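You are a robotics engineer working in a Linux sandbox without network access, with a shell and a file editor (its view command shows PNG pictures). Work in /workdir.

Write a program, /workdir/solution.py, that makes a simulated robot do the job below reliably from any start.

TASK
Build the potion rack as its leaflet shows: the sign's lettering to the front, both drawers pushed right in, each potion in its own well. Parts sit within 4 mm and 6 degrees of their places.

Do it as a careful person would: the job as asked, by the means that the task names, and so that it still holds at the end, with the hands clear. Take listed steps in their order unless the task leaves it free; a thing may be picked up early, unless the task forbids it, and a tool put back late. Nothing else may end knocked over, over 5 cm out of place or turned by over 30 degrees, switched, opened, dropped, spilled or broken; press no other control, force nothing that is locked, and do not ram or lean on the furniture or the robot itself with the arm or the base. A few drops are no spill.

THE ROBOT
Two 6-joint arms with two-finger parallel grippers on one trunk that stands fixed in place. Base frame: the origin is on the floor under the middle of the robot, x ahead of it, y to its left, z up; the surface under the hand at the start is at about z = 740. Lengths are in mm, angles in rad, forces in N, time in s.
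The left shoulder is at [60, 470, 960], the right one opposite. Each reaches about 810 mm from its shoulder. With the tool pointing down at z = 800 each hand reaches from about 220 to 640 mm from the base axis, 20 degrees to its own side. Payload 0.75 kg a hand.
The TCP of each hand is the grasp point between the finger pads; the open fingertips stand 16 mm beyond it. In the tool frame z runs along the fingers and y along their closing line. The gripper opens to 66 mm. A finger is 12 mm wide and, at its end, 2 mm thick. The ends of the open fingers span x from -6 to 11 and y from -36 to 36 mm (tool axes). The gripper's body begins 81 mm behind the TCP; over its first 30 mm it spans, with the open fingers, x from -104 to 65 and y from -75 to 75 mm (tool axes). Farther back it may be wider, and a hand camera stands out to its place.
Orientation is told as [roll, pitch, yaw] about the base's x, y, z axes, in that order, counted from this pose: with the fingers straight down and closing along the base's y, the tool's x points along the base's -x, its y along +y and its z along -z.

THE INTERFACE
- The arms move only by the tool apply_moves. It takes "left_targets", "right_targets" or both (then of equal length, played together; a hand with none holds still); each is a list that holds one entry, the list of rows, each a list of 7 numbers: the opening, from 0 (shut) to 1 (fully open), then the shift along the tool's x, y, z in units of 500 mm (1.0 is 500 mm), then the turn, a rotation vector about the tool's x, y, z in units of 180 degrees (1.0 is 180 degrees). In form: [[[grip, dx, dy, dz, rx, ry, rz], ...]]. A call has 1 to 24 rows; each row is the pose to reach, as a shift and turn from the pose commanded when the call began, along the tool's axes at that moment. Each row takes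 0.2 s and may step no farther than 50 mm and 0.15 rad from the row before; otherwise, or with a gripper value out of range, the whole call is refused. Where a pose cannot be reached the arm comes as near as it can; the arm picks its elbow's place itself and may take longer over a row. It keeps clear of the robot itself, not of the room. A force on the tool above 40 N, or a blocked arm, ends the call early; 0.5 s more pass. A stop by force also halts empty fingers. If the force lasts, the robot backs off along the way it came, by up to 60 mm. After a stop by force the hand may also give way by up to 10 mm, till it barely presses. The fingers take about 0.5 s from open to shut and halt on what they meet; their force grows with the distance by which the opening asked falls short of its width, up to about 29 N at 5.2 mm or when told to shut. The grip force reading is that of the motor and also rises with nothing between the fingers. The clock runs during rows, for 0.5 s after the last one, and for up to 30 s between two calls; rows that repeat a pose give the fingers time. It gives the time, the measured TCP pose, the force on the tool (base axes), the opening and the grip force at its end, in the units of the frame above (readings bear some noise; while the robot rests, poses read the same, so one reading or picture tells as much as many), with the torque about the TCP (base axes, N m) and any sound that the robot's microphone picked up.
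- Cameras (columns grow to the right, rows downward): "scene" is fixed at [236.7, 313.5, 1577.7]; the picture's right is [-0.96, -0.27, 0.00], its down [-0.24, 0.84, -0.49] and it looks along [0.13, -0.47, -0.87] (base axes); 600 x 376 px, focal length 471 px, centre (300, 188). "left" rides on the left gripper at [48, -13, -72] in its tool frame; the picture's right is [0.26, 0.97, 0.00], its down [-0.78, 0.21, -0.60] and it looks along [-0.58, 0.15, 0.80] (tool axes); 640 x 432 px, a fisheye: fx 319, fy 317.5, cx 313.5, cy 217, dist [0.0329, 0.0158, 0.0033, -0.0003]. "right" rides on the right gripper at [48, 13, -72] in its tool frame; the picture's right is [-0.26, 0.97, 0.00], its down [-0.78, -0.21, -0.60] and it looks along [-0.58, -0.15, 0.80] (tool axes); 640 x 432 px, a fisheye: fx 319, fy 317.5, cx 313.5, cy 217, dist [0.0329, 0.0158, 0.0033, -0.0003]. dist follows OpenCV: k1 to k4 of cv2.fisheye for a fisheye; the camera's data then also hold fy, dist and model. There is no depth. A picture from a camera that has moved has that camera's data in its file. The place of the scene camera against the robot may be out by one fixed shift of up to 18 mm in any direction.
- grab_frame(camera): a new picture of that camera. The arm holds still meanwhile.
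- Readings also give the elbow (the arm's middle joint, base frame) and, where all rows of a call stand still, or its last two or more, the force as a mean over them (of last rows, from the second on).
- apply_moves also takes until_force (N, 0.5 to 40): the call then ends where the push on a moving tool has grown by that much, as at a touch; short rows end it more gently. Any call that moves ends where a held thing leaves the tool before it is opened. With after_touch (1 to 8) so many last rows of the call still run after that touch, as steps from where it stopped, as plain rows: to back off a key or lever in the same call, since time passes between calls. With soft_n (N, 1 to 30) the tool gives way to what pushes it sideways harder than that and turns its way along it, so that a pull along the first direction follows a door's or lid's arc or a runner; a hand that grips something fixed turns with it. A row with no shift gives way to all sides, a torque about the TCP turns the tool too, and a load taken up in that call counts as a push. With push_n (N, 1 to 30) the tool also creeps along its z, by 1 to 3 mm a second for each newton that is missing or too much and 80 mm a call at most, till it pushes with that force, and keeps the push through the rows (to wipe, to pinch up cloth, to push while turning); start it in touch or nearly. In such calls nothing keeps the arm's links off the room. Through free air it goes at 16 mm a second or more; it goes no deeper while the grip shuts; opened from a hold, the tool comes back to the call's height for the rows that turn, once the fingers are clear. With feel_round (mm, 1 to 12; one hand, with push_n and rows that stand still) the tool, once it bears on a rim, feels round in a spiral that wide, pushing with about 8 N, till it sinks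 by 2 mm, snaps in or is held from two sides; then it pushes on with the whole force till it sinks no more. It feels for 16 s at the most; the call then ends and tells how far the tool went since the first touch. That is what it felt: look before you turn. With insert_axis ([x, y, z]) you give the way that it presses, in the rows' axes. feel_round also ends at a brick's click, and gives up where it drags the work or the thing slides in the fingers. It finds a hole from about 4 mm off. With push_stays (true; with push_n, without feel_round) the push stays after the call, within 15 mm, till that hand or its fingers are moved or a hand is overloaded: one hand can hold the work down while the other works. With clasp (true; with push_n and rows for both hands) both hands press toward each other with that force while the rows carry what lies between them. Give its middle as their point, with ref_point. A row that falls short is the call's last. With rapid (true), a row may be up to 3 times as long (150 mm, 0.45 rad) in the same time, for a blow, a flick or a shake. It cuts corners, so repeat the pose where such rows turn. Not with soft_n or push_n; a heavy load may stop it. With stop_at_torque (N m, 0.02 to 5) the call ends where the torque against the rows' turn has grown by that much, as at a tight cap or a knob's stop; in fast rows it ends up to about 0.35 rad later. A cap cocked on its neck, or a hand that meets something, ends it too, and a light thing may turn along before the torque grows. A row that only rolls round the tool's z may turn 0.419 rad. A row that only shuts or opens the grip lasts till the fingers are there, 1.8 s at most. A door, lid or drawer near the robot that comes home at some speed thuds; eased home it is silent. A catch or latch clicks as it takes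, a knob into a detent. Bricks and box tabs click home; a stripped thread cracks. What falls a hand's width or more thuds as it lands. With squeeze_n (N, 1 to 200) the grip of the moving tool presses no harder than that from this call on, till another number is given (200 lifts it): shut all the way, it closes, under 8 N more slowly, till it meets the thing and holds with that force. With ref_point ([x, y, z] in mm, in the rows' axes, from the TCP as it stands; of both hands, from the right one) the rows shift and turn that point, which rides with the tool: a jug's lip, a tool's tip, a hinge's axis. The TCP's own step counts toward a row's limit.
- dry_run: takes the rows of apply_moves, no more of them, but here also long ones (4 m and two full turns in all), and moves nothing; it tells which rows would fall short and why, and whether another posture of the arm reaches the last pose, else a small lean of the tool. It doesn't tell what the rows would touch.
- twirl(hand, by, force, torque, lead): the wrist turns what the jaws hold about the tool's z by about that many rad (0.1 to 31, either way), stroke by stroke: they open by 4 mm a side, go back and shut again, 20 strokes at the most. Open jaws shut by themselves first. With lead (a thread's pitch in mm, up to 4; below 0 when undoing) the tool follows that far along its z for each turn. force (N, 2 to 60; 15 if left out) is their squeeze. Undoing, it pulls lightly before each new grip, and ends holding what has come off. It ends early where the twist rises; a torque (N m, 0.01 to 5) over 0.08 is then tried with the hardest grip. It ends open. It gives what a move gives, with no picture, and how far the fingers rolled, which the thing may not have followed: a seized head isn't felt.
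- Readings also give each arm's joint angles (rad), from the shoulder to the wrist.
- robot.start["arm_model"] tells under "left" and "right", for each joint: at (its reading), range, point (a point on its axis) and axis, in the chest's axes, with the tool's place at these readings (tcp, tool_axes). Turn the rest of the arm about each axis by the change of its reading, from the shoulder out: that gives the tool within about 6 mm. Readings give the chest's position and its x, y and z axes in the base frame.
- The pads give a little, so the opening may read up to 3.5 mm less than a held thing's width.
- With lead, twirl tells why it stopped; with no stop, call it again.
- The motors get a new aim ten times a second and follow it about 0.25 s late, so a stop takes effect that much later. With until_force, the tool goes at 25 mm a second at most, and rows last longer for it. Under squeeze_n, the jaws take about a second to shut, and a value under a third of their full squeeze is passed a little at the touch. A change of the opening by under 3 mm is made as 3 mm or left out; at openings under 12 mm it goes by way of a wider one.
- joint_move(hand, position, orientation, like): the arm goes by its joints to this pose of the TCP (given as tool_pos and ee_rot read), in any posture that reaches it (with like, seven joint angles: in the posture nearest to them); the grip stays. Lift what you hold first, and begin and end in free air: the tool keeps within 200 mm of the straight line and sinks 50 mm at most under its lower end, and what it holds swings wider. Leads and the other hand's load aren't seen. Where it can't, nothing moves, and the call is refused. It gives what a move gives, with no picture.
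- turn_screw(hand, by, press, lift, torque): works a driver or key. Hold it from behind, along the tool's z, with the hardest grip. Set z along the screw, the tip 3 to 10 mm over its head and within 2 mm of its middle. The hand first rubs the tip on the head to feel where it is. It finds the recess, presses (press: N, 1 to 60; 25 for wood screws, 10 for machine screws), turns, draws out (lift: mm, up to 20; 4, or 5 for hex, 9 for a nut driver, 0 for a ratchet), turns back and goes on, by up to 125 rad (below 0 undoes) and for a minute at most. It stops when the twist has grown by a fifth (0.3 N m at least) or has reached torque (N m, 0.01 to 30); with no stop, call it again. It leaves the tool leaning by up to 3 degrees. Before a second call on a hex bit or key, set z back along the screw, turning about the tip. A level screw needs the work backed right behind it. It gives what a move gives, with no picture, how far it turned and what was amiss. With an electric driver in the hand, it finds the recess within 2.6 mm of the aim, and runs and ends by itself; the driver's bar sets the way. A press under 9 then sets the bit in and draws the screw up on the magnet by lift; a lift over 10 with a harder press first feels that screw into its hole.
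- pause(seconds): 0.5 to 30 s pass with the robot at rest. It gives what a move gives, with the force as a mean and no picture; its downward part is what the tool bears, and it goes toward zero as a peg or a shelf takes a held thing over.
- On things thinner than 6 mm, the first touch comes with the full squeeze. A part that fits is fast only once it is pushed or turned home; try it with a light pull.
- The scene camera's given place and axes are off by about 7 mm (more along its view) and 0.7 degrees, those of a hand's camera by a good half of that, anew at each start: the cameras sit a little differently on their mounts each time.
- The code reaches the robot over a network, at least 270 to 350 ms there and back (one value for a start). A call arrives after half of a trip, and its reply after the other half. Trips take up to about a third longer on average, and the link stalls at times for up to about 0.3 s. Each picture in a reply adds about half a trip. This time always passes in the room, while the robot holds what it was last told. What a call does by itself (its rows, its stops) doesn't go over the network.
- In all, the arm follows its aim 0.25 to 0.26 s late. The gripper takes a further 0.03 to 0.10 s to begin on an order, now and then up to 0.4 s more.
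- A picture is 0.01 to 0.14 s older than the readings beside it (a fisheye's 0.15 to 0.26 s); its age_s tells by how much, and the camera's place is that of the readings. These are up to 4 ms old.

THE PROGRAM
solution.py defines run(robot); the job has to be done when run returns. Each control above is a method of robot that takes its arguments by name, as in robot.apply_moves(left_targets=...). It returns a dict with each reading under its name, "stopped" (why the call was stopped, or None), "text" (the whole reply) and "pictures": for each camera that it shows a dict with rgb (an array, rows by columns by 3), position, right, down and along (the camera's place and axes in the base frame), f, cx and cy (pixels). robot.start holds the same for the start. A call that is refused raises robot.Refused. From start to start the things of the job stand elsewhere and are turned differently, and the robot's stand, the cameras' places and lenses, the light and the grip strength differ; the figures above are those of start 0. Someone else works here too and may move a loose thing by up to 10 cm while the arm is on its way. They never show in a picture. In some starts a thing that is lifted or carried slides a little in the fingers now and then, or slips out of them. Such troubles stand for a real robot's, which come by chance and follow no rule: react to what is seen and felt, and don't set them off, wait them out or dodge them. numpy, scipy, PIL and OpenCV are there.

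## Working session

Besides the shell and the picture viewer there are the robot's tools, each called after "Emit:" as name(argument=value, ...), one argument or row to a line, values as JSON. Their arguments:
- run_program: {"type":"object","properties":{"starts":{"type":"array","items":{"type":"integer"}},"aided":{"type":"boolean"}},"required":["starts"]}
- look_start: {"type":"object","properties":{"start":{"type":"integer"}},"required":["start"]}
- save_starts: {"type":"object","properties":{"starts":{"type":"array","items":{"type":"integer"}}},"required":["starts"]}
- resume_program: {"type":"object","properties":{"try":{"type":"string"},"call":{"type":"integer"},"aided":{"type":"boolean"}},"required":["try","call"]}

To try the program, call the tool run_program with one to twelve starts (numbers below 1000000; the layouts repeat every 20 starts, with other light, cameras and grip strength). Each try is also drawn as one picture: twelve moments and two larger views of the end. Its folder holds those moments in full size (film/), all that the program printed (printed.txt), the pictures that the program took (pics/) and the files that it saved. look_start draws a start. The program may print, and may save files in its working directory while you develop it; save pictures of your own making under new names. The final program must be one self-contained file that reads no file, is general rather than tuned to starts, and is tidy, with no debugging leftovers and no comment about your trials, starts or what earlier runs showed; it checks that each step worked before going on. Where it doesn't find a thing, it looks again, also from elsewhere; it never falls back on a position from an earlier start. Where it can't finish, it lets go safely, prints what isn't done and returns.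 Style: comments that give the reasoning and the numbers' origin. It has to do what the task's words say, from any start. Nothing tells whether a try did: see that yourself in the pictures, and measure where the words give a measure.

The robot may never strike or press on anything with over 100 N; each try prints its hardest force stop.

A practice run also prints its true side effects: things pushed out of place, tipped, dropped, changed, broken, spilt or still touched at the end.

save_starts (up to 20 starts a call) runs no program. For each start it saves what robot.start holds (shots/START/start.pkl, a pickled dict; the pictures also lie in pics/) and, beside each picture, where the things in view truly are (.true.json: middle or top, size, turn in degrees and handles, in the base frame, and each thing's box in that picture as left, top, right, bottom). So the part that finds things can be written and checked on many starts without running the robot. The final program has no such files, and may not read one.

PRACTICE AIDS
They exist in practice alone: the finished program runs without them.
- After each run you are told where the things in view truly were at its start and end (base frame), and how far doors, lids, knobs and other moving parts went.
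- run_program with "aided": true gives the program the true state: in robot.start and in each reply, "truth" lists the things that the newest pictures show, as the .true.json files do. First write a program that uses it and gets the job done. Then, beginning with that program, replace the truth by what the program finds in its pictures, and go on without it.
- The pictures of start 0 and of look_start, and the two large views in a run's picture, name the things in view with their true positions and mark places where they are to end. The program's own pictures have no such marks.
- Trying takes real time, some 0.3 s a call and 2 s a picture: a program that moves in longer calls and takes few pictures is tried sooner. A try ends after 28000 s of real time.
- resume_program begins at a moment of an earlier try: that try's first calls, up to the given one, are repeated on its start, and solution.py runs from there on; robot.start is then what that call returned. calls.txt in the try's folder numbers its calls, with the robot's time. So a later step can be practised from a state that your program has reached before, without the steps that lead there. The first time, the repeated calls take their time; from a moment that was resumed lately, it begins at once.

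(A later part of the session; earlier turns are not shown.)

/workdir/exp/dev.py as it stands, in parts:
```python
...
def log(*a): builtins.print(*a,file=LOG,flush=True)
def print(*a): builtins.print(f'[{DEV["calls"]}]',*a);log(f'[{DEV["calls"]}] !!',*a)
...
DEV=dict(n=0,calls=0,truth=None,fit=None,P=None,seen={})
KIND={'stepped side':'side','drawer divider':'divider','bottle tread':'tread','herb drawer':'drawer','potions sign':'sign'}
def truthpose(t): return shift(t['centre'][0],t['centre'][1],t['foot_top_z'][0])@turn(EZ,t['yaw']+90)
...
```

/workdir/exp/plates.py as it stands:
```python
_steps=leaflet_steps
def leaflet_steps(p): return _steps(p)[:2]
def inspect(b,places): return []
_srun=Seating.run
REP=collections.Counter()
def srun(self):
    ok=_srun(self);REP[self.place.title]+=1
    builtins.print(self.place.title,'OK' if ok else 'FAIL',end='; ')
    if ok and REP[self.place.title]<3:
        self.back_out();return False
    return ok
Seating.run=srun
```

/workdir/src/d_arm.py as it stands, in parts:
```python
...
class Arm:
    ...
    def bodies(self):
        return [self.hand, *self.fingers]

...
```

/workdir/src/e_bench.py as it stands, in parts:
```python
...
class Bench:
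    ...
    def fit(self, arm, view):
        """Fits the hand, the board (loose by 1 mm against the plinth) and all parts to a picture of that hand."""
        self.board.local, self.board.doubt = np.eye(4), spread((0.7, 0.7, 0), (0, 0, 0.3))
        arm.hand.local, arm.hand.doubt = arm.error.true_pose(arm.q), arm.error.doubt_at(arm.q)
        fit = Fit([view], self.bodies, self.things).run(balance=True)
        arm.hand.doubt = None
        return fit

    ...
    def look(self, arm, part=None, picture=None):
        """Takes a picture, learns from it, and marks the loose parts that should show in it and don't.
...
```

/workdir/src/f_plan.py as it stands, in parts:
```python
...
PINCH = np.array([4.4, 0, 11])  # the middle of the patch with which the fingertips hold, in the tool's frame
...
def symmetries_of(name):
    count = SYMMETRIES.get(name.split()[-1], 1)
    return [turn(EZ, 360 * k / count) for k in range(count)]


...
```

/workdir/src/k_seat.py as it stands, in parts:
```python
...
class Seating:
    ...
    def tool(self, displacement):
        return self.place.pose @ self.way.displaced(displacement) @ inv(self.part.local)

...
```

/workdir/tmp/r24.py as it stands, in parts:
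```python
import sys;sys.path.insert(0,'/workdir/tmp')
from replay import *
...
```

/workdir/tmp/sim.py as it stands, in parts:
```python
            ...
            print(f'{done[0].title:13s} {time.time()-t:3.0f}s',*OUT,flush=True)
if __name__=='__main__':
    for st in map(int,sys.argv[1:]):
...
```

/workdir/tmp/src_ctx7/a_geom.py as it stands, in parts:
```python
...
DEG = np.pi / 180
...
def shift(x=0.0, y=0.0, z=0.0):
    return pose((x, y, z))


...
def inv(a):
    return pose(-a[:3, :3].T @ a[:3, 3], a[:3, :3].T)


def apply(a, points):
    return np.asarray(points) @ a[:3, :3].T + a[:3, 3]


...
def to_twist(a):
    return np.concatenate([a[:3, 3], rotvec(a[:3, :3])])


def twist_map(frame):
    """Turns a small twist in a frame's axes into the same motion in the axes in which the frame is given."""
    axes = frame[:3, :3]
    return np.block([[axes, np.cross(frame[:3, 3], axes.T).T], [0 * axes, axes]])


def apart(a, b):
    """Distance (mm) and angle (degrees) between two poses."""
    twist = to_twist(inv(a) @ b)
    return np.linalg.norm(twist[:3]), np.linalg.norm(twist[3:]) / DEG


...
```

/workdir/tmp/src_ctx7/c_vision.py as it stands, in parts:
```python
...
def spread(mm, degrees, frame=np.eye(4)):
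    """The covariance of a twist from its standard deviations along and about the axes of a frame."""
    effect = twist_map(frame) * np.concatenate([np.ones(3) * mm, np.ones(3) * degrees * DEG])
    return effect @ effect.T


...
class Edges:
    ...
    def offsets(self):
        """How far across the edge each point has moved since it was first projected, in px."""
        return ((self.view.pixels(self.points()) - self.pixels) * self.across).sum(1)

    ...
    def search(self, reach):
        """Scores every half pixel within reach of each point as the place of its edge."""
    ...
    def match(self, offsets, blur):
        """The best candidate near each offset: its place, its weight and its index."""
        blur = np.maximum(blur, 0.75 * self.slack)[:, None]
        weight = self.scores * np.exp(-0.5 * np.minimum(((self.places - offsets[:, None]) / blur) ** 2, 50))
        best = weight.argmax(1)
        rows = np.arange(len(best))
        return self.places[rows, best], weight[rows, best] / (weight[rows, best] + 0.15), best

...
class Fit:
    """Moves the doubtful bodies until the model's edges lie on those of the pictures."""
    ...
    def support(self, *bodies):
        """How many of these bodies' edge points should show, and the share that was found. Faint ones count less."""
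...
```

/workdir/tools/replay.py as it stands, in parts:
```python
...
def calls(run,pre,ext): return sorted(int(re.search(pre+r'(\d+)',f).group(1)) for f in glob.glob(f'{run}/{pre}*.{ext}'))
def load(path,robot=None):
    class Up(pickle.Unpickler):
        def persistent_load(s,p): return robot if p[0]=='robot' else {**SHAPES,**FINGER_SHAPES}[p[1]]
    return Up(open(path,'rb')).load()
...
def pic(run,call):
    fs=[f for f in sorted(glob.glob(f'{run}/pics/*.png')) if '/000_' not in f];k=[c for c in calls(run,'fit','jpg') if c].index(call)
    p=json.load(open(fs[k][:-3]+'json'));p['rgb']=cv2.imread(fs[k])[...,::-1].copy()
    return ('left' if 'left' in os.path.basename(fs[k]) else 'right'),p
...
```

```bash
cd /workdir; awk '/seat right side/{f=1} f' runs/027_start24/log.txt | cut -c1-190 | sed 's/  */ /g' | head -42; echo; awk '/seat left side/{f=1} f' runs/027_start26/log.txt | cut -c1-190 | sed 's/  */ /g' | head -24
```

```text
[19] seat right side L 0.9 p[-22 0 38] z[ 9 -0 -5] cam[-5 0 -9] str534 pivot[-36. 0. 0.] entry[ 4. 1.8 14. 3. -7.8 0. ]
 look24 l marks=214,0.97 hand[-0.6 -0.9 0.7 -0. -0.1 0.3] side=51,0.84 w=6.9 slid[1.2 1.2] at[ 9.2 -65.6 39.8 3.4 -5.9 -0.2] err[-3.3 -0.3 1.2]
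 look26 l marks=204,0.97 hand[ 0.2 -0. 0.1 -0.1 0.1 0. ] side=44,0.80 w=6.9 slid[1.5 1.8] at[ 9.2 -62.2 23.2 3.9 -6.5 -0.1] err[-2.1 -0.7 0.5]
 lean29 cmd[ 4. 1.8 14. 3. -7.8 0. ] now[ 2.5 0.6 10.3 2.8 -7.5 -0.3] F[-1.3 2.7 0.9] depth 3.7
 sweep (array([-0., -1., -0.]), 3, np.float64(5.664462078336513)) [ 2.5 0.6 10.3 2.8 -7.5 -0.3]
 lean30 cmd[ 4. -0.2 10.3 3. -7.8 0. ] now[ 2.3 0.4 6.2 2.9 -7.4 -0.3] F[-2.8 6.1 3.1] depth 7.8
 lean31 cmd[ 4. -0.2 6.2 3. -7.8 0. ] now[ 2.9 -0.5 5.7 2.9 -7.6 -0.2] F[-4.1 4.9 5.2] depth 8.3
 look32 l marks=144,0.97 hand[1.6 0.6 0. 0.1 0.1 0. ] side=27,0.70 w=6.9 slid[2.3 2.6] at[ 7.9 -66. 14.9 2.7 -6.7 -0.1] err[-1.6 0.2 1.3]
 lean33 cmd[ 0.7 0.2 8.7 2.7 -6.7 -0.1] now[-0.8 2.4 8.4 2.4 -6.2 -0.1] F[ 5.2 -6.6 -4.6] depth 5.6
 lean34 cmd[-0.8 0.2 8.7 2.7 -6.7 -0.1] now[-0.7 2. 12.2 2.7 -6.8 -0. ] F[-0.8 2.9 0.2] depth 1.8
 lean35 cmd[-2.3 0.2 8.7 2.7 -6.7 -0.1] now[-1.3 1.2 11.8 2.6 -6.8 0. ] F[0.9 3.8 1.5] depth 2.2
 lean36 cmd[-3.8 0.2 8.7 2.7 -6.7 -0.1] now[-1.6 0.8 11.9 1.8 -6.8 0.7] F[ 2.9 -0.8 1.1] depth 2.1
 lean37 cmd[-5.3 0.2 8.7 2.7 -6.7 -0.1] now[-1.7 1. 12.1 2.9 -7.4 -0.3] F[ 3.8 -2.3 3.5] depth 1.9
 lean38 cmd[-5.3 0.2 8.7 0. 0. 0. ] now[-5.8 0.5 12.8 -0.4 0.2 0.1] F[ 2.3 -4.7 -1.2] depth 1.2
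 lean39 cmd[-5.3 0.2 8.7 0. 0. 0. ] now[-3.7 -1.6 12.8 -0.5 -0.5 -0.1] F[-3.4 5. 8. ] depth 1.2
 lean40 cmd[0. 0. 8.8 0. 0. 0. ] now[-0.9 -3.8 12.7 -0.5 -0.6 -0.2] F[-2.7 5.5 7.9] depth 1.3
 look41 l marks=169,0.99 hand[-1.3 -1.2 0.4 -0.2 -0.1 -0.1] side=46,0.89 w=6.9 slid[2.4 2.5] at[ 6.4 -70.7 20.3 -0.2 -0.8 0.3] err[-0.8 -0.4 0.3]
 lean42 cmd[2. 0. 9.9 1.5 0. 0. ] now[ 1.3 -4.9 13.6 0.9 -0.7 -0.7] F[-2.3 1.9 9.9] depth 0.4
 lean43 cmd[-2. 0. 9.6 -1.5 0. 0. ] now[ 1.7 -5.1 13.5 -2.3 -1. -0. ] F[ 3. -5.2 8.7] depth 0.5
 lean44 cmd[0. 0. 9.5 0. 0. 0. ] now[ 1.1 -4.1 13.7 -0.8 -0.4 -0.5] F[-0.3 3.2 6.9] depth 0.3
 lean45 cmd[0. 2. 9.7 0. 1.5 0. ] now[ 0.7 -3.7 13.7 -0.4 0.2 -0.7] F[-0.4 -1.1 9.1] depth 0.3
 lean46 cmd[ 0. -2. 9.7 0. -1.5 0. ] now[ 1.5 -4.1 13.6 -0.4 -1.6 -0.2] F[-2.9 4.3 8.1] depth 0.4
 lean47 cmd[0. 0. 9.6 0. 0. 0. ] now[ 2.4 -4.2 13.1 -0.2 -1.2 -0.6] F[ 0.6 -1.5 9.6] depth 0.9
 look48 l marks=167,0.97 hand[-0.2 0.1 -0.1 0.1 -0. 0. ] side=45,0.93 w=6.9 slid[2.8 2.5] at[ 8.6 -70.9 20.4 -0.6 -1.2 -1. ] err[-0.1 -0.1 0.4]
 lean49 cmd[2. 0. 9.7 1.5 0. 0. ] now[ 2.5 -4.1 13.9 0.7 -0.5 -0.8] F[-2.6 3.2 10.3] depth 0.1
 lean50 cmd[-2. 0. 9.9 -1.5 0. 0. ] now[ 2.8 -4.1 13.7 -2.2 -0.9 -0.1] F[ 2.6 -2. 11.9] depth 0.3
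 lean51 cmd[0. 0. 9.7 0. 0. 0. ] now[ 2.5 -3.4 13.9 -0.9 -0.7 -0.6] F[-1. 1. 9.7] depth 0.1
 lean52 cmd[0. 2. 9.9 0. 1.5 0. ] now[ 1.8 -3. 13.9 -0.4 0.3 -0.8] F[-1.4 0. 11.9] depth 0.1
 lean53 cmd[ 0. -2. 9.9 0. -1.5 0. ] now[ 2.7 -3.4 13. -0.4 -1.8 -0. ] F[-2.9 3.8 9.8] depth 1.0
 lean54 cmd[0. 0. 9. 0. 0. 0.] now[ 2.7 -3.5 13. -0.1 -1.5 -0.5] F[-1.4 0.6 12.6] depth 1.0
 look55 l marks=168,0.97 hand[-0.1 -0.2 0.1 -0.1 -0. -0. ] side=44,0.91 w=6.9 slid[3.2 2.9] at[ 8.7 -69.9 20.2 -0. -1.1 -0.3] err[0.1 0.2 0.2]
 lean56 cmd[2. 0. 9.5 1.5 0. 0. ] now[ 2.7 -3.5 13.8 0.8 -0.7 -0.5] F[-1.3 2.4 14.2] depth 0.2
 lean57 cmd[-2. 0. 9.8 -1.5 0. 0. ] now[ 2.9 -3.6 13.2 -2.1 -0.8 -0. ] F[ 1.2 -2.5 15. ] depth 0.8
 lean58 cmd[0. 0. 9.2 0. 0. 0. ] now[ 2.8 -3.1 13.3 -0.8 -0.7 -0.5] F[-1.1 2.3 14.8] depth 0.7
 lean59 cmd[0. 2. 9.3 0. 1.5 0. ] now[ 2.2 -2.7 13.4 -0.5 0.2 -0.7] F[-0.4 -1.3 16.2] depth 0.6
 lean60 cmd[ 0. -2. 9.4 0. -1.5 0. ] now[ 3.4 -2.6 12.6 -0.6 -1.9 -0.3] F[-1.1 2.3 14.4] depth 1.4
 lean61 cmd[0. 0. 8.6 0. 0. 0. ] now[ 3.2 -2.6 12.6 -0.3 -1.5 -0.4] F[-0.9 1.4 16.2] depth 1.4
 look62 l marks=173,0.95 hand[ 0.1 -0.2 -0.3 0. 0. -0. ] side=42,0.86 w=6.9 slid[3.8 3.2] at[ 8.8 -69.3 20. -0.7 -1.1 -0.6] err[ 0.2 -0.3 -0. ]
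[63] !! seating right side -> False [ 2.3 -0.1 28. -0.1 -0.5 -0.3]
 look65 l marks=226,0.99 hand[-0.3 0.2 0.1 -0.1 0.1 -0. ] side=50,0.94 w=6.9 slid[4. 3.2] at[ 9.2 -67. 43.3 -2.9 -7.4 -0.1] err[0.7 0.2 0.5]
 look67 l marks=206,0.98 hand[-0. -0. 0.2 0.1 -0.1 0. ] side=50,0.84 w=6.9 slid[3.9 3. ] at[ 8.5 -66.2 28.3 -2.8 -7.9 0.2] err[ 0.2 -0.2 0.4]
 lean72 cmd[ 4. -1.8 14. -3. -7.8 0. ] now[ 5.1 -1.7 13.8 -3.3 -7.9 0. ] F[-1.8 4.5 5.2] depth 0.2

[22] seat left side L 1.0 p[-22 0 38] z[ 9 -1 -5] cam[-5 0 -9] str481 pivot[-36. 0. 0.] entry[ 4. 1.8 14. 3. -7.8 0. ]
 look26 l marks=147,0.92 hand[-0.1 0.9 2.5 -0.6 0.2 0.4] side=50,0.98 w=6.8 slid[0.4 1.2] at[ 9.8 68.5 41.6 3.5 -7.3 0.3] err[ 0.3 -0.5 0.8]
 look28 l marks=158,0.95 hand[ 0.3 -0.1 -0.2 0.1 -0.1 0.2] side=48,0.94 w=6.8 slid[0.3 1.2] at[10.7 67.3 30.2 2.9 -7.9 0. ] err[ 0.4 -0.8 0.3]
 lean33 cmd[ 4. 1.8 14. 3. -7.8 0. ] now[ 3.1 2.2 13.5 3.2 -7.8 -0.3] F[-3.1 3.7 4.2] depth 0.5
 sweep (array([-0., -1., -0.]), 3, np.float64(4.0)) [ 3.1 2.2 13.5 3.2 -7.8 -0.3]
 lean34 cmd[ 4. -0.2 13.5 3. -7.8 0. ] now[ 2.1 0.6 9.4 3.4 -7.5 -0.3] F[-1.1 2.5 1.8] depth 4.6
 lean35 cmd[ 4. -0.2 9.4 3. -7.8 0. ] now[ 2.1 1.1 6.3 3.5 -7.4 -0.3] F[-1.7 1.6 2.3] depth 7.7
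 look36 l marks=163,0.92 hand[-0. 0. 0.4 -0. 0. -0. ] side=32,0.84 w=6.8 slid[0.3 0.9] at[ 8. 66.7 16.5 3.4 -7.2 -0.2] err[ 0.8 -0.1 -0.3]
 lean37 cmd[ 0.8 1. 9.5 3.4 -7.2 -0.2] now[ 1.1 1.5 9.3 3.2 -7.1 -0.1] F[ 5.4 -4.1 -3.9] depth 4.7
 lean38 cmd[-0.7 1. 9.5 3.4 -7.2 -0.2] now[ 0.9 1.6 9.8 3.2 -7.2 -0. ] F[ 7.2 -4.6 -5.3] depth 4.2
 lean39 cmd[-2.2 1. 9.5 3.4 -7.2 -0.2] now[ 1.2 1.8 10.2 3.2 -7.3 0. ] F[ 7.9 -5.5 -5.2] depth 3.8
 lean40 cmd[-2.2 1. 9.5 0. 0. 0. ] now[ 0.1 1.2 9.8 -0. 0. 0.3] F[ 0.3 -0.2 -2.5] depth 4.2
 lean41 cmd[-2.2 1. 9.5 0. 0. 0. ] now[ 0.3 0.8 8.3 -0.2 -0.1 0.2] F[ 2.8 -0.4 0.7] depth 5.7
 lean42 cmd[0. 0. 4.3 0. 0. 0. ] now[ 0. 1.1 1.3 0.3 0.1 -0.1] F[-0.3 2. 2.6] depth 12.7
 lean43 cmd[0. 0. 0. 0. 0. 0.] now[ 0.8 0.4 -0.4 -0. 0. -0.1] F[-0.8 0.6 2.9] depth 14.4
 look44 l marks=160,0.94 hand[-0.4 0.1 0.1 -0. -0.1 -0. ] side=21,0.86 w=6.8 slid[0.4 1.1] at[ 7.3 66.4 6.1 -0.1 -0.2 -0.1] err[ 0.9 -0.5 0.1]
 lean45 cmd[ 1.3 0.5 -0.1 -0.1 -0.2 -0.1] now[ 1.6 0.3 -0.2 0.1 -0.2 0. ] F[-5. 4.5 4.1] depth 14.2
 seating left side -> True [ 1.6 0.3 -0.2 0.1 -0.2 0. ]
 look48 l marks=109,0.97 hand[ 0.2 -0.6 -0.1 -0.2 0.1 0.1] side=51,0.96 w=7.0 slid[0.3 1.6] at[ 9.2 63.2 43.3 -3.2 -8. 0.1] err[-0.2 -0.2 0.4]
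 look50 l marks=134,0.98 hand[-0.2 0. 0.1 0.1 -0.1 0. ] side=45,0.89 w=7.0 slid[0.3 1.8] at[ 9.3 63.2 31. -2.9 -7.9 0.1] err[0. 0.3 0.1]
 lean53 cmd[ 4. -1.8 14. -3. -7.8 0. ] now[ 4.3 -0.7 13.2 -3.1 -7.9 0. ] F[-1.5 2.7 2.2] depth 0.8
 sweep (array([0., 1., 0.]), 3, np.float64(4.0)) [ 4.3 -0.7 13.2 -3.1 -7.9 0. ]
 lean54 cmd[ 4. 0.2 13.2 -3. -7.8 0. ] now[ 4.9 -0.6 13.2 -3.1 -8. 0.1] F[ 0.6 -0.9 2.8] depth 0.8
 lean55 cmd[ 4. 2.2 13.2 -3. -7.8 0. ] now[ 4.6 0.4 12.1 -3.2 -8. 0.1] F[ 1. -1.9 0.9] depth 1.9
```

```bash
cd /workdir && grep -h -A5 "pick_up" runs/027_start*/log.txt runs/026_start*/log.txt | grep -v "lean\|sweep\|^--\|checkpoint\|seat " | sed 's/  */ /g; s/hand\[[^]]*\]//; s/marks=[^ ]*//' | cut -c1-150 | head -64
```

```text
[8] pick_up side L 0.7 p[-22 0 38] z[-0 -9 -5] cam[ 0 5 -9] str468
 look11 l   side=79,1.00 at[ 30.1 244.3 -0.3 0.2 0.1 -89.9] err[ 0.1 0.1 -0.3]
 look14 l   side=75,0.97 at[ 30.1 244.3 -0.3 0.2 0.1 -90. ] err[ 0. 0.1 -0.3]
 look19 l   side=33,0.82 w=6.9 slid[0.7 0.7] at[ 28.9 243.2 32.2 -0.1 -0.3 -90.2] err[-0.3 0.6 0.2]
 look24 l   side=51,0.84 w=6.9 slid[1.2 1.2] at[ 9.2 -65.6 39.8 3.4 -5.9 -0.2] err[-3.3 -0.3 1.2]
[114] pick_up side L 0.7 p[-22 0 38] z[ 0 3 -10] cam[ 0 10 3] str573
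 look116 l   side=70,0.93 at[ 90.4 256.3 -0.1 -0.1 -0.1 89.9] err[ 0.2 0.3 -0.1]
 look118 l   side=71,0.82 at[ 90.3 256.4 -0.1 -0. -0. 90. ] err[ 0.2 0.4 -0.1]
 look126 l   side=62,0.70 w=6.9 slid[1.3 0.6] at[ 90.4 255.6 32.5 0.6 1. 90.2] err[-0.2 -0.1 -0.5]
 look130 l   side=62,0.69 w=6.9 slid[2. 1.] at[ 7.4 66.8 42.1 2.6 -6.5 0. ] err[-0.8 -0.9 -0.6]
[202] pick_up divider L 2.4 p[-24 0 34] z[ 5 -0 -9] cam[-9 0 -5] str452
 look204 l   divider=50,0.98 at[ 60.9 147.6 -0.2 0.1 0.1 0. ] err[-0. 0.6 0.3]
 look206 l   divider=53,0.98 at[ 61. 147.6 -0.2 0.1 0.1 0. ] err[0. 0.6 0.3]
 look210 l   divider=38,0.80 w=6.9 slid[0.5 0.3] at[ 61.2 148.9 34.8 0.1 0. 0.5] err[ 0.2 -0.2 0.3]
 look213 l   divider=40,0.96 w=6.9 slid[0.4 0.9] at[ -9.4 0.6 43.8 3.2 -13.1 -0.2] err[1. 0.2 0.6]
[9] pick_up side L 0.8 p[-22 0 38] z[-1 -9 -5] cam[ 0 5 -9] str536
 look13 l   side=67,0.97 at[ 29.8 244.2 -0.2 0.1 -0. -89.9] err[-0.3 0.1 -0.2]
 look17 l   side=73,0.99 at[ 29.8 244.2 -0.2 0.2 0. -89.9] err[-0.3 0. -0.2]
 look22 l   side=29,0.79 w=6.8 slid[0.5 1.2] at[ 29. 243.9 31.9 -0.1 -0.5 -90.4] err[-0.4 0.4 0.9]
 look26 l   side=50,0.98 w=6.8 slid[0.4 1.2] at[ 9.8 68.5 41.6 3.5 -7.3 0.3] err[ 0.3 -0.5 0.8]
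[95] pick_up side L 0.3 p[22 0 76] z[-0 -7 -7] cam[ 1 7 -7] str592
 look97 l   side=71,0.97 at[ 90.8 256.3 -0. -0.1 0.1 90. ] err[ 0.8 1.5 -0. ]
 look101 l   side=68,0.98 at[ 90.6 256.3 -0.1 -0.1 0.1 89.9] err[ 0.7 1.5 -0.1]
 look106 l   side=35,0.79 w=7.0 slid[0.2 0.6] at[ 89.6 256.4 30.7 -0.3 -0.1 89.4] err[ 1.1 1.6 -0.3]
[106] hand_over side [420. -49.1 834.8] R 0.0 p[-22 0 38] z[ 0 6 -8] cam[-0 8 6] str452
 look109 l   side=43,1.00 w=6.8 slid[0.3 0.3] at[-109.7 -59.7 83.3 6.8 -5.9 93.6] err[-0.4 -0.1 0.5]
[200] pick_up divider L 0.7 p[-24 0 34] z[ 5 -0 -9] cam[-9 1 -5] str523
 look203 l   divider=51,0.99 at[ 61.2 148.6 -0.2 -0.1 0. 0.1] err[0.2 0.6 0.3]
 look207 l   divider=51,0.98 at[ 61.3 148.6 -0.3 -0.1 0. 0.1] err[0.3 0.6 0.2]
 look213 l   divider=29,0.76 w=6.8 slid[1.2 0.7] at[ 60.3 150.4 34.2 0.4 0.2 0.4] err[ 0.3 0.2 -0.3]
 look216 l   divider=31,0.94 w=6.8 slid[1.3 0.6] at[ -8.9 2.3 42.3 3.1 -12.6 -0.6] err[ 0.8 -0. 0.2]
[287] pick_up divider L 0.2 p[ 0 0 32] z[ 8 -1 -7] cam[ 7 -0 8] str536
 look290 l   divider=65,0.98 at[-12. -0.4 9.4 -3. -4.1 -0.1] err[ 0.3 -0.1 -0.2]
 look294 l   divider=65,0.92 at[-12. -0.4 9.3 -3. -4. -0. ] err[ 0.3 -0.1 -0.3]
 look300 l   divider=42,0.93 w=6.8 slid[0.9 0.4] at[-11.8 -0.4 44.3 -5.6 4.3 179.5] err[ 0.7 0.8 -1.3]
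 look303 l   divider=41,0.93 w=6.8 slid[0.7 0.3] at[-10.3 1.1 41.1 2.9 -12.5 0.1] err[ 1.4 -0.1 -1. ]
[9] pick_up side L 0.8 p[-22 0 38] z[-0 -9 -5] cam[ 0 5 -9] str414
 look12 l   side=83,0.93 at[ 30. 244.2 -0.1 0.1 0.1 -90. ] err[-0. -0.1 -0.1]
 look14 l   side=75,0.96 at[ 30. 244.1 -0.1 0.2 0.1 -90. ] err[-0. -0.2 -0.1]
 look18 l   side=23,0.87 w=6.8 slid[1. 1.2] at[ 28.7 242.9 30.4 -0.7 -0.8 -90.4] err[-0.4 0.3 0.4]
 look23 l   side=50,0.98 w=6.8 slid[0.8 1.1] at[10.2 70.4 41.5 3.7 -7.4 0.3] err[ 0.7 -1. 0.6]
[99] pick_up side L 0.3 p[-4 0 40] z[ 0 5 -9] cam[-0 -9 -5] str529
 look102 l   side=134,0.90 at[ 90.7 256.3 0.1 -0.2 -0.1 90.1] err[-0.6 1.4 0.1]
 look106 l   side=106,0.86 at[ 90.6 256.3 0.1 -0.1 -0.1 90.2] err[-0.6 1.4 0.1]
 look112 l   side=60,0.64 w=7.0 slid[1. 1.] at[ 89.4 257.8 32.2 0.5 -0.6 90.4] err[-0.7 0.7 0.2]
 look116 l   side=64,0.69 w=6.8 slid[0.9 0.8] at[ 7.4 -64.1 38.5 3.7 -7. -0.1] err[-0.6 -0.4 -0.3]
[195] pick_up divider L 2.0 p[-24 0 34] z[ 7 -0 -7] cam[-7 0 -7] str369
 look197 l   divider=53,0.94 at[ 61. 147.6 -0.1 -0.1 -0.2 -179.8] err[0.1 0.6 0.4]
 look199 l   divider=54,0.94 at[ 61.2 147.5 -0.1 -0. -0.1 -179.8] err[0.2 0.6 0.4]
 look203 l   divider=42,0.93 w=6.8 slid[0.7 0.7] at[ 60.4 149.4 34.3 0.2 -0.5 0.1] err[0.2 0.3 0.8]
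 look207 l   divider=45,0.96 w=6.8 slid[0.6 0.8] at[ -8. 2.3 43. 3.2 -12.5 -0.2] err[-0.2 -0.1 0.9]
[8] pick_up side L 0.7 p[-22 0 38] z[-0 -9 -5] cam[ 0 5 -9] str467
 look11 l   side=78,1.00 at[ 30.1 244.2 -0.3 0.1 0.1 -90. ] err[ 0. 0. -0.3]
 look14 l   side=76,0.99 at[ 30. 244.1 -0.3 0.1 0.1 -90. ] err[-0.1 -0.1 -0.3]
 look18 l   side=32,0.75 w=6.9 slid[1.6 0.6] at[ 30. 243.9 33.2 0.3 -0.4 -90.2] err[ 0.4 -0. 0.2]
 look23 l   side=54,0.89 w=6.9 slid[1.8 0.8] at[ 10. -65.8 41.9 3.4 -7.8 -0. ] err[-0.1 -0.7 -0. ]
[155] pick_up side L 0.7 p[-22 0 38] z[ 0 3 -10] cam[ 0 10 3] str573
 look157 l   side=76,0.91 at[ 90.8 256. -0.1 0.1 -0.2 89.9] err[-0.4 -0.3 -0.1]
 look161 l   side=74,0.78 at[ 90.8 256. -0.1 0.1 -0.2 89.9] err[-0.3 -0.2 -0.1]
 look167 l   side=62,0.73 w=6.9 slid[0.5 0.6] at[ 91.6 255.5 33.9 0.9 0.5 89.9] err[-0.1 0.1 -0.1]
 look171 l   side=61,0.84 w=6.9 slid[0.5 0.4] at[ 7.4 64.5 41.5 2.9 -6.8 0.1] err[ 0.8 -0.7 -0.2]
[242] pick_up divider L 2.4 p[-24 0 34] z[ 5 -0 -9] cam[ 9 -0 5] str445
 look245 l   divider=37,0.97 at[ 60.8 147.9 -0.2 0.4 0.1 0.1] err[ 0.8 -0.3 0.3]
 look247 l   divider=49,0.96 at[ 60.6 147.9 -0.2 0.5 0.1 0.1] err[ 0.7 -0.4 0.3]
```

```bash
cd /workdir && cat > tmp/inhand.py <<'E'
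import sys;sys.path.insert(0,'/workdir/tmp')
from replay import *
KIND={'stepped side':'side','drawer divider':'divider','bottle tread':'tread','herb drawer':'drawer','potions sign':'sign'}
def terr(b,part,truth,P):
    T=[t for t in truth or [] if KIND.get(t['name'],t['name'])==part.name]
    if not T or P is None: return np.full(3,np.nan)
    c=apply(P@inv(b.plinth.pose)@part.pose,part.shape.middle);t=min(T,key=lambda t:np.linalg.norm(t['centre']-c));return c-t['centre']
def score(fit,part):
    s=0
    for e in fit.edges:
        mine=e.owner==fit.bodies.index(part);w=np.minimum(e.contrast/4,1)**2*mine
        s+=w@e.match(e.offsets(),0.8)[1]
    return s
np.set_printoptions(precision=1,suppress=True,linewidth=200)
if __name__=='__main__':
  for run in sys.argv[1:]:
    for n in calls(run,'snap','pkl'):
        b,truth,P=load(f'{run}/snap{n}.pkl');name,p=pic(run,n);arm=b.arms[name=='right'];part=arm.held
        if part is None: continue
        view=b.view(arm,p);prior=part.local.copy();doubt=part.doubt
        f=b.fit(arm,view);s0=f.support(part);w0=score(f,part);e0=terr(b,part,truth,P);l0=part.local.copy()
        saved=[(x,x.doubt) for x in b.things if x is not part]
        for x,_ in saved: x.doubt=None
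        part.local=prior;part.doubt=25*part.drift
        f=Fit([view],b.bodies,[part]).run();s1=f.support(part);w1=score(f,part);e1=terr(b,part,truth,P)
        d=to_twist(inv(arm.grasp.tool@shift(*PINCH))@inv(l0)@part.local@arm.grasp.tool@shift(*PINCH))
        n0,n1=np.linalg.norm(e0),np.linalg.norm(e1)
        if max(n0,n1)>2 or w1-w0>1.5: print(run[-11:],n,part.name,'%d,%.2f %.1f'%(*s0,w0),e0,'| %d,%.2f %+.1f'%(*s1,w1-w0),e1,'moved',d[[0,2]],round(d[4]/DEG,1))
E
time ./py tmp/inhand.py runs/027_start24 runs/027_start33 runs/027_start26 runs/026_start24 2>&1 | tail -70
```

```text
027_start24 24 side 51,0.84 31.6 [-3.2 -0.3  1.2] | 49,0.92 +1.8 [-0.5  0.1  1. ] moved [-0.9  1. ] 1.9
027_start24 26 side 45,0.78 26.1 [-2.  -0.7  0.4] | 45,0.89 +2.0 [-0.1 -0.4  0.5] moved [-0.8  0.7] 1.1
027_start24 32 side 28,0.71 14.6 [-2.2  0.1  1.1] | 27,0.59 -0.6 [-0.1  0.5  0.3] moved [0.  0.5] 2.0
027_start24 55 side 44,0.91 27.2 [0.1 0.2 0.2] | 47,0.91 +2.3 [-0.   0.1  0.4] moved [-0.1 -0.1] -0.1
027_start24 62 side 42,0.86 25.9 [ 0.2 -0.3 -0. ] | 45,0.87 +1.7 [ 0.  -0.4  0.4] moved [-0.3 -0.1] -0.4
027_start24 130 side 61,0.69 30.9 [-0.8 -0.9 -0.6] | 62,0.85 +7.7 [ 0.3 -0.9 -0.8] moved [-0.1 -0.4] -1.7
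027_start24 132 side 64,0.73 34.1 [-0.1  0.  -0.3] | 62,0.86 +3.7 [ 0.8  0.1 -0.1] moved [ 0.1 -0.6] -1.3
027_start24 142 side 46,0.73 24.1 [-0.6  0.1 -1. ] | 46,0.84 +4.4 [ 0.   0.2 -0.7] moved [ 0.1 -0.6] -1.0
027_start24 255 divider 39,0.99 26.6 [ 1.5  0.6 -0.4] | 39,0.92 -0.7 [ 2.   0.8 -1. ] moved [-0.2  0.6] 0.6
027_start24 265 divider 28,0.79 16.4 [ 1.2 -0.3 -1.3] | 27,0.85 -0.1 [ 1.6 -0.1 -1.6] moved [-0.2  0.5] 0.2
027_start24 274 divider 26,1.00 17.9 [ 1.   0.6 -1.3] | 26,1.00 +0.5 [ 1.6  0.7 -1.3] moved [-0.4  0.5] -0.5
027_start33 42 side 23,0.91 14.3 [1.  0.4 0.1] | 31,0.77 +3.0 [0.9 0.6 0. ] moved [0.1 0.1] -0.3
027_start33 60 side 41,0.85 26.4 [ 0.7 -0.3  0.5] | 44,0.86 +1.9 [1.2 0.  0.2] moved [0.  0.6] -0.1
027_start33 129 side 41,0.27 9.9 [-3.3 -0.8 -0.4] | 41,0.62 +10.0 [ 0.1 -0.1 -0.1] moved [-0.4 -0. ] 4.2
027_start33 137 side 39,0.64 19.6 [-1.4 -1.2  1.3] | 39,0.62 +0.1 [-1.5 -0.9  1.4] moved [-0.1 -0.1] -0.1
027_start33 152 side 45,0.54 17.9 [-2.6 -0.6  0.7] | 41,0.76 +5.4 [0.6 0.5 0.2] moved [-0.2  0.7] 3.7
027_start33 159 side 35,0.58 15.6 [ 1.1  1.1 -0.5] | 31,0.58 -1.7 [ 2.9  2.2 -0.1] moved [-0.6 -0.3] 1.9
027_start33 177 side 36,0.42 11.6 [-1.5  0.3 -0.2] | 37,0.82 +10.4 [ 0.7  0.8 -0. ] moved [-0.2 -0.1] 2.7
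027_start26 254 divider 21,0.56 9.5 [ 1.1 -0.5 -3. ] | 18,0.95 +1.9 [ 1.5 -0.1 -2.2] moved [0.8 0.7] -4.3
027_start26 258 divider 29,0.72 15.9 [ 1.2  0.3 -2.3] | 30,0.93 +4.4 [ 1.5  0.2 -1.2] moved [0.5 0.6] -4.3
027_start26 260 divider 27,0.77 15.1 [ 1.   1.  -1.3] | 29,0.83 +2.6 [ 1.4  0.8 -0.5] moved [0.5 0.8] -3.8
027_start26 271 divider 18,0.60 8.2 [ 1.5  0.4 -2.1] | 18,0.78 +2.2 [ 1.8  0.4 -1.5] moved [0.5 0.7] -3.4
027_start26 281 divider 19,0.67 10.1 [ 0.8  0.3 -2.2] | 18,0.95 +1.5 [ 1.3  0.4 -1.5] moved [0.6 0.8] -4.0
027_start26 300 divider 42,0.93 29.8 [ 0.7  0.8 -1.3] | 43,0.95 +1.1 [ 1.4  0.6 -2. ] moved [-0.  1.] -0.0
027_start26 303 divider 41,0.93 29.8 [ 1.4 -0.1 -1. ] | 41,0.93 +0.4 [ 1.9 -0.2 -1.5] moved [-0.2  0.6] 0.5
027_start26 305 divider 40,0.90 29.3 [ 1.6  0.2 -1.9] | 41,0.95 +0.8 [ 2.1  0.1 -2.4] moved [-0.2  0.7] 0.7
027_start26 314 divider 39,0.95 28.8 [ 2.5  0.3 -1.3] | 39,0.95 +0.4 [ 3.   0.2 -1.6] moved [0.  0.6] -0.1
027_start26 324 divider 29,0.83 19.6 [ 2.  -0.1 -1.9] | 29,0.86 +0.5 [ 2.6 -0.1 -2.7] moved [-0.1  0.9] 0.6
026_start24 41 side 29,0.79 16.7 [ 1.8 -1.3 -0.4] | 34,0.97 +6.0 [-0.4 -0.5 -0.2] moved [ 0.7 -0.5] -1.9
026_start24 51 side 33,0.76 17.2 [ 2.6  0.3 -0.5] | 35,0.91 +5.8 [ 0.9  0.6 -0.6] moved [ 0.8 -0.2] -1.5
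026_start24 61 side 34,0.79 18.6 [ 3.5  0.1 -1.5] | 36,0.86 +3.0 [ 1.  -0.3 -0.7] moved [0.3 0.1] -3.1
026_start24 70 side 36,0.78 19.8 [ 2.   0.9 -0.4] | 35,0.83 +0.1 [0.8 0.7 0.2] moved [-0.1  0.6] -2.1
026_start24 74 side 56,0.93 37.2 [2.  0.9 0.2] | 56,0.96 +1.2 [1.4 0.6 0.3] moved [0.  0.4] -1.2
026_start24 81 side 54,0.80 33.0 [0.8 0.3 0.8] | 56,0.86 +2.0 [0.3 0.1 1. ] moved [ 0.  -0.1] -0.4
026_start24 96 side 35,0.86 19.7 [ 1.7  0.5 -0.3] | 39,0.95 +4.0 [ 0.7  0.5 -0.6] moved [0.8 0.1] -0.9
026_start24 106 side 53,0.85 32.2 [ 2.7  0.6 -0.2] | 58,0.83 +2.8 [1.  0.2 0.1] moved [0.5 0.2] -1.9
026_start24 116 side 52,0.87 32.1 [ 1.7  0.8 -0.4] | 60,0.88 +4.9 [ 0.   0.1 -0.2] moved [ 0.5 -0. ] -1.6
026_start24 129 side 60,0.82 37.3 [ 1.8 -0.2  0.6] | 59,0.87 +1.5 [ 0.4 -0.7  0.6] moved [0.5 0.3] -1.7
026_start24 131 side 60,0.75 33.2 [2.2 0.4 0.2] | 59,0.85 +2.6 [ 0.9 -0.1  0.2] moved [0.4 0.3] -1.6
026_start24 141 side 44,0.75 23.6 [ 1.7 -0.1  0.5] | 46,0.83 +2.8 [ 0.4 -0.5  0.3] moved [0.6 0.2] -1.4
026_start24 149 side 40,0.75 20.9 [ 2.2 -0.1  0. ] | 34,0.71 -3.6 [ 2.3 -0.2 -1.1] moved [0.9 0.5] 0.3
026_start24 251 divider 55,0.85 35.7 [ 0.5 -0.2 -0.9] | 55,0.93 +1.2 [ 0.7 -0.3 -1.8] moved [-0.7  1.3] 1.2
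026_start24 254 divider 53,0.91 35.2 [ 0.6 -0.7 -1.4] | 53,0.92 +0.3 [ 0.9 -0.8 -2.1] moved [-0.5  0.9] 0.9
026_start24 256 divider 52,0.98 37.2 [ 1.7 -1.1 -1.2] | 53,0.98 +1.0 [ 2.  -1.1 -1.8] moved [-0.5  0.9] 0.8
026_start24 266 divider 40,0.92 27.3 [ 1.2 -0.5 -2.3] | 39,0.92 -0.5 [ 1.2 -0.5 -2.9] moved [-0.3  0.5] 0.0
026_start24 276 divider 54,0.89 34.5 [ 1.2 -1.3 -2.5] | 53,0.91 -0.3 [ 1.3 -1.4 -3. ] moved [-0.4  0.6] 0.8
026_start24 285 divider 53,0.93 35.0 [ 0.6 -0.9 -2.5] | 52,0.94 -0.5 [ 0.7 -0.9 -2.7] moved [-0.2  0.4] 0.7
026_start24 294 divider 53,0.96 35.8 [ 0.9 -0.6 -2.7] | 52,0.96 -0.5 [ 0.9 -0.7 -2.9] moved [-0.2  0.3] 0.4
026_start24 306 divider 39,0.92 26.5 [ 0.4 -1.2 -2.3] | 38,0.95 -0.3 [ 0.4 -1.2 -2.6] moved [-0.2  0.2] 0.0
026_start24 309 divider 52,0.88 35.0 [ 1.9 -1.2 -2.3] | 51,0.90 -0.3 [ 2.1 -1.2 -2.4] moved [-0.1  0.3] 0.5
026_start24 311 divider 52,0.85 34.7 [ 1.3 -1.2 -2.7] | 51,0.84 -0.7 [ 1.4 -1.2 -2.8] moved [-0.1  0.2] 0.3
026_start24 314 divider 51,0.96 36.3 [ 1.5 -0.9 -2.7] | 51,0.96 +0.1 [ 1.5 -0.9 -2.9] moved [-0.1  0.2] 0.2
026_start24 317 divider 50,0.96 37.0 [ 1.8 -0.5 -2.6] | 52,0.98 +1.8 [ 1.7 -0.6 -3.1] moved [-0.1  0.2] -0.8
026_start24 319 divider 52,0.98 38.0 [ 2.2 -0.4 -2.8] | 53,0.98 +0.4 [ 2.1 -0.4 -3.1] moved [-0.1  0. ] -0.5
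026_start24 330 divider 39,0.90 26.6 [ 1.5 -0.6 -2.7] | 38,0.90 -0.6 [ 1.4 -0.5 -3. ] moved [-0. -0.] -0.6
026_start24 338 divider 40,0.93 27.5 [-0.  -1.  -3.5] | 40,0.98 +0.2 [-0.1 -1.  -3.8] moved [-0.2  0.2] -0.1
026_start24 347 divider 53,0.96 35.3 [-0.4 -1.3 -3.2] | 53,0.96 +0.0 [-0.4 -1.4 -3.3] moved [-0.1  0.1] 0.0
026_start24 356 divider 53,0.79 30.6 [ 0.4 -1.6 -3.8] | 53,0.81 +0.9 [ 0.5 -1.7 -3.8] moved [-0.   0.1] 0.3
026_start24 367 divider 37,1.00 26.1 [ 0.6 -1.1 -4.2] | 38,0.95 +0.4 [ 0.7 -1.1 -4. ] moved [-0.  0.] 0.4
026_start24 370 divider 52,0.94 36.3 [ 1.2 -1.6 -3.8] | 52,0.92 +0.3 [ 1.3 -1.6 -3.5] moved [ 0.1 -0. ] 0.5
026_start24 372 divider 52,0.90 35.5 [ 0.4 -0.9 -3.8] | 51,0.90 -0.8 [ 0.5 -0.9 -3.5] moved [0. 0.] 0.5
026_start24 380 divider 40,0.98 28.0 [ 1.  -0.3 -3.9] | 39,1.00 -0.1 [ 1.  -0.3 -3.9] moved [-0. -0.] -0.2
026_start24 389 divider 37,0.89 24.6 [ 0.1 -1.3 -3.9] | 38,0.90 +0.7 [-0.1 -1.3 -4. ] moved [-0.1 -0.1] -0.4
026_start24 397 divider 30,0.87 19.9 [ 0.1  0.2 -4.8] | 31,0.87 +1.4 [ 0.   0.  -4.8] moved [ 0.1 -0.1] -0.4
real	0m42.865s
user	0m40.811s
sys	0m1.591s
```

```bash
cd /workdir && cat > tmp/inhand2.py <<'E'
import sys;sys.path.insert(0,'/workdir/tmp')
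from inhand import *
VAR={'now':((0.5,0.2,0.3),(0.4,0.8,0.4)),'a':((0.2,0.2,0.1),(0.4,2,0.4)),'b':((0.3,0.2,0.15),(0.4,3,0.4)),'c':((0.4,0.2,0.2),(0.4,2,0.4))}
names=sys.argv[1].split(',');res={v:collections.defaultdict(list) for v in names}
for run in sys.argv[2:]:
    mine={}
    for n in calls(run,'snap','pkl'):
        name,p=pic(run,n)
        for v in names:
            b,truth,P=load(f'{run}/snap{n}.pkl');arm=b.arms[name=='right'];part=arm.held
            if part is None: continue
            pinch=inv(part.local)@shift(*PINCH)
            d=twist_map(inv(pinch));d=d@part.doubt@d.T
            fresh=abs(np.sqrt(d[4,4])/DEG-1.2)<0.02 and abs(np.sqrt(d[0,0])-1)<0.05
            part.drift=spread(*VAR[v],pinch)
            if not fresh and v in mine:
                l,dd=mine[v];tw=min(symmetries_of(part.name),key=lambda t:apart(l@t,part.local)[1]);e=twist_map(inv(tw))
                part.local,part.doubt=l@tw,e@dd@e.T
            else: part.doubt=spread((1,0.5,0.7),(1.5,2.5,1.5),pinch)
            b.look(arm,part,p);mine[v]=part.local,part.doubt
            res[v][part.name].append(terr(b,part,truth,P))
for v in names:
    for k,e in res[v].items():
        e=np.array(e);print(v,k,len(e),'mean',np.nanmean(e,0).round(2).tolist(),'rms',np.sqrt(np.nanmean(e**2,0)).round(2).tolist(),'p95',np.nanpercentile(np.abs(e),95,axis=0),'max',np.nanmax(np.abs(e),0))
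E
(./py tmp/inhand2.py now,a runs/027_start24 runs/027_start33 runs/027_start26 runs/026_start24 > tmp/o1.txt 2>&1 &  ./py tmp/inhand2.py b,c runs/027_start24 runs/027_start33 runs/027_start26 runs/026_start24 > tmp/o2.txt 2>&1; wait); cat tmp/o1.txt tmp/o2.txt
```

```text
now side 120 mean [0.47, -0.02, 0.11] rms [1.07, 0.55, 0.54] p95 [2.1 1.1 1.1] max [3.5 1.6 1.5]
now divider 67 mean [0.73, -0.25, -1.19] rms [0.96, 0.66, 1.94] p95 [1.9 1.3 3.8] max [2.4 1.6 4.8]
a side 120 mean [0.22, -0.11, 0.16] rms [0.8, 0.55, 0.59] p95 [1.7 1.1 1.3] max [2.7 1.6 1.5]
a divider 67 mean [0.7, -0.25, -0.92] rms [0.98, 0.62, 1.66] p95 [1.9 1.2 3.3] max [2.4 1.5 4.5]
b side 120 mean [0.23, -0.1, 0.2] rms [0.72, 0.51, 0.58] p95 [1.2 0.9 1.1] max [2.6 1.6 1.4]
b divider 67 mean [0.66, -0.28, -0.94] rms [0.89, 0.62, 1.72] p95 [1.7 1.3 3.5] max [2.2 1.6 4.8]
c side 120 mean [0.2, -0.09, 0.09] rms [0.75, 0.54, 0.79] p95 [1.4 1.1 1.2] max [2.7 1.6 4.4]
c divider 67 mean [0.74, -0.26, -1.02] rms [1.0, 0.63, 1.79] p95 [2.  1.3 3.6] max [2.3 1.6 4.8]
```

```bash
cd /workdir && ./py - <<'E'
import re,glob,collections,numpy as np
S=collections.defaultdict(list);L=collections.defaultdict(list)
for f in glob.glob('runs/02[2-7]_*/log.txt'):
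    if '025_start24' in f or '024_start24' in f: continue
    for l in open(f):
        m=re.search(r'\] (\w+ )?(\w+)=(\d+),([\d.]+)( w=)?',l)
        if m and l.startswith('   look') and int(m.group(3))>=10: (S if m.group(5) else L)[m.group(2)].append(float(m.group(4)))
for name,D in (('held',S),('loose',L)):
  for k,v in D.items(): print(name,k,len(v),np.percentile(v,[0,1,3,10,50]).round(2))
E
```

```text
held side 315 [0.52 0.61 0.66 0.74 0.88]
held divider 157 [0.52 0.58 0.68 0.75 0.91]
held tread 79 [0.66 0.69 0.73 0.79 0.93]
held sign 45 [0.61 0.62 0.65 0.71 0.84]
held drawer 62 [0.59 0.6  0.62 0.69 0.86]
held potion 145 [0.5  0.52 0.6  0.65 0.81]
loose side 102 [0.   0.78 0.82 0.88 0.95]
loose divider 42 [0.62 0.64 0.69 0.87 0.97]
loose tread 42 [0.81 0.82 0.84 0.86 0.99]
loose sign 26 [0.56 0.57 0.59 0.66 0.88]
loose drawer 64 [0.57 0.59 0.64 0.73 0.84]
loose potion 78 [0.54 0.58 0.72 0.82 0.92]
```

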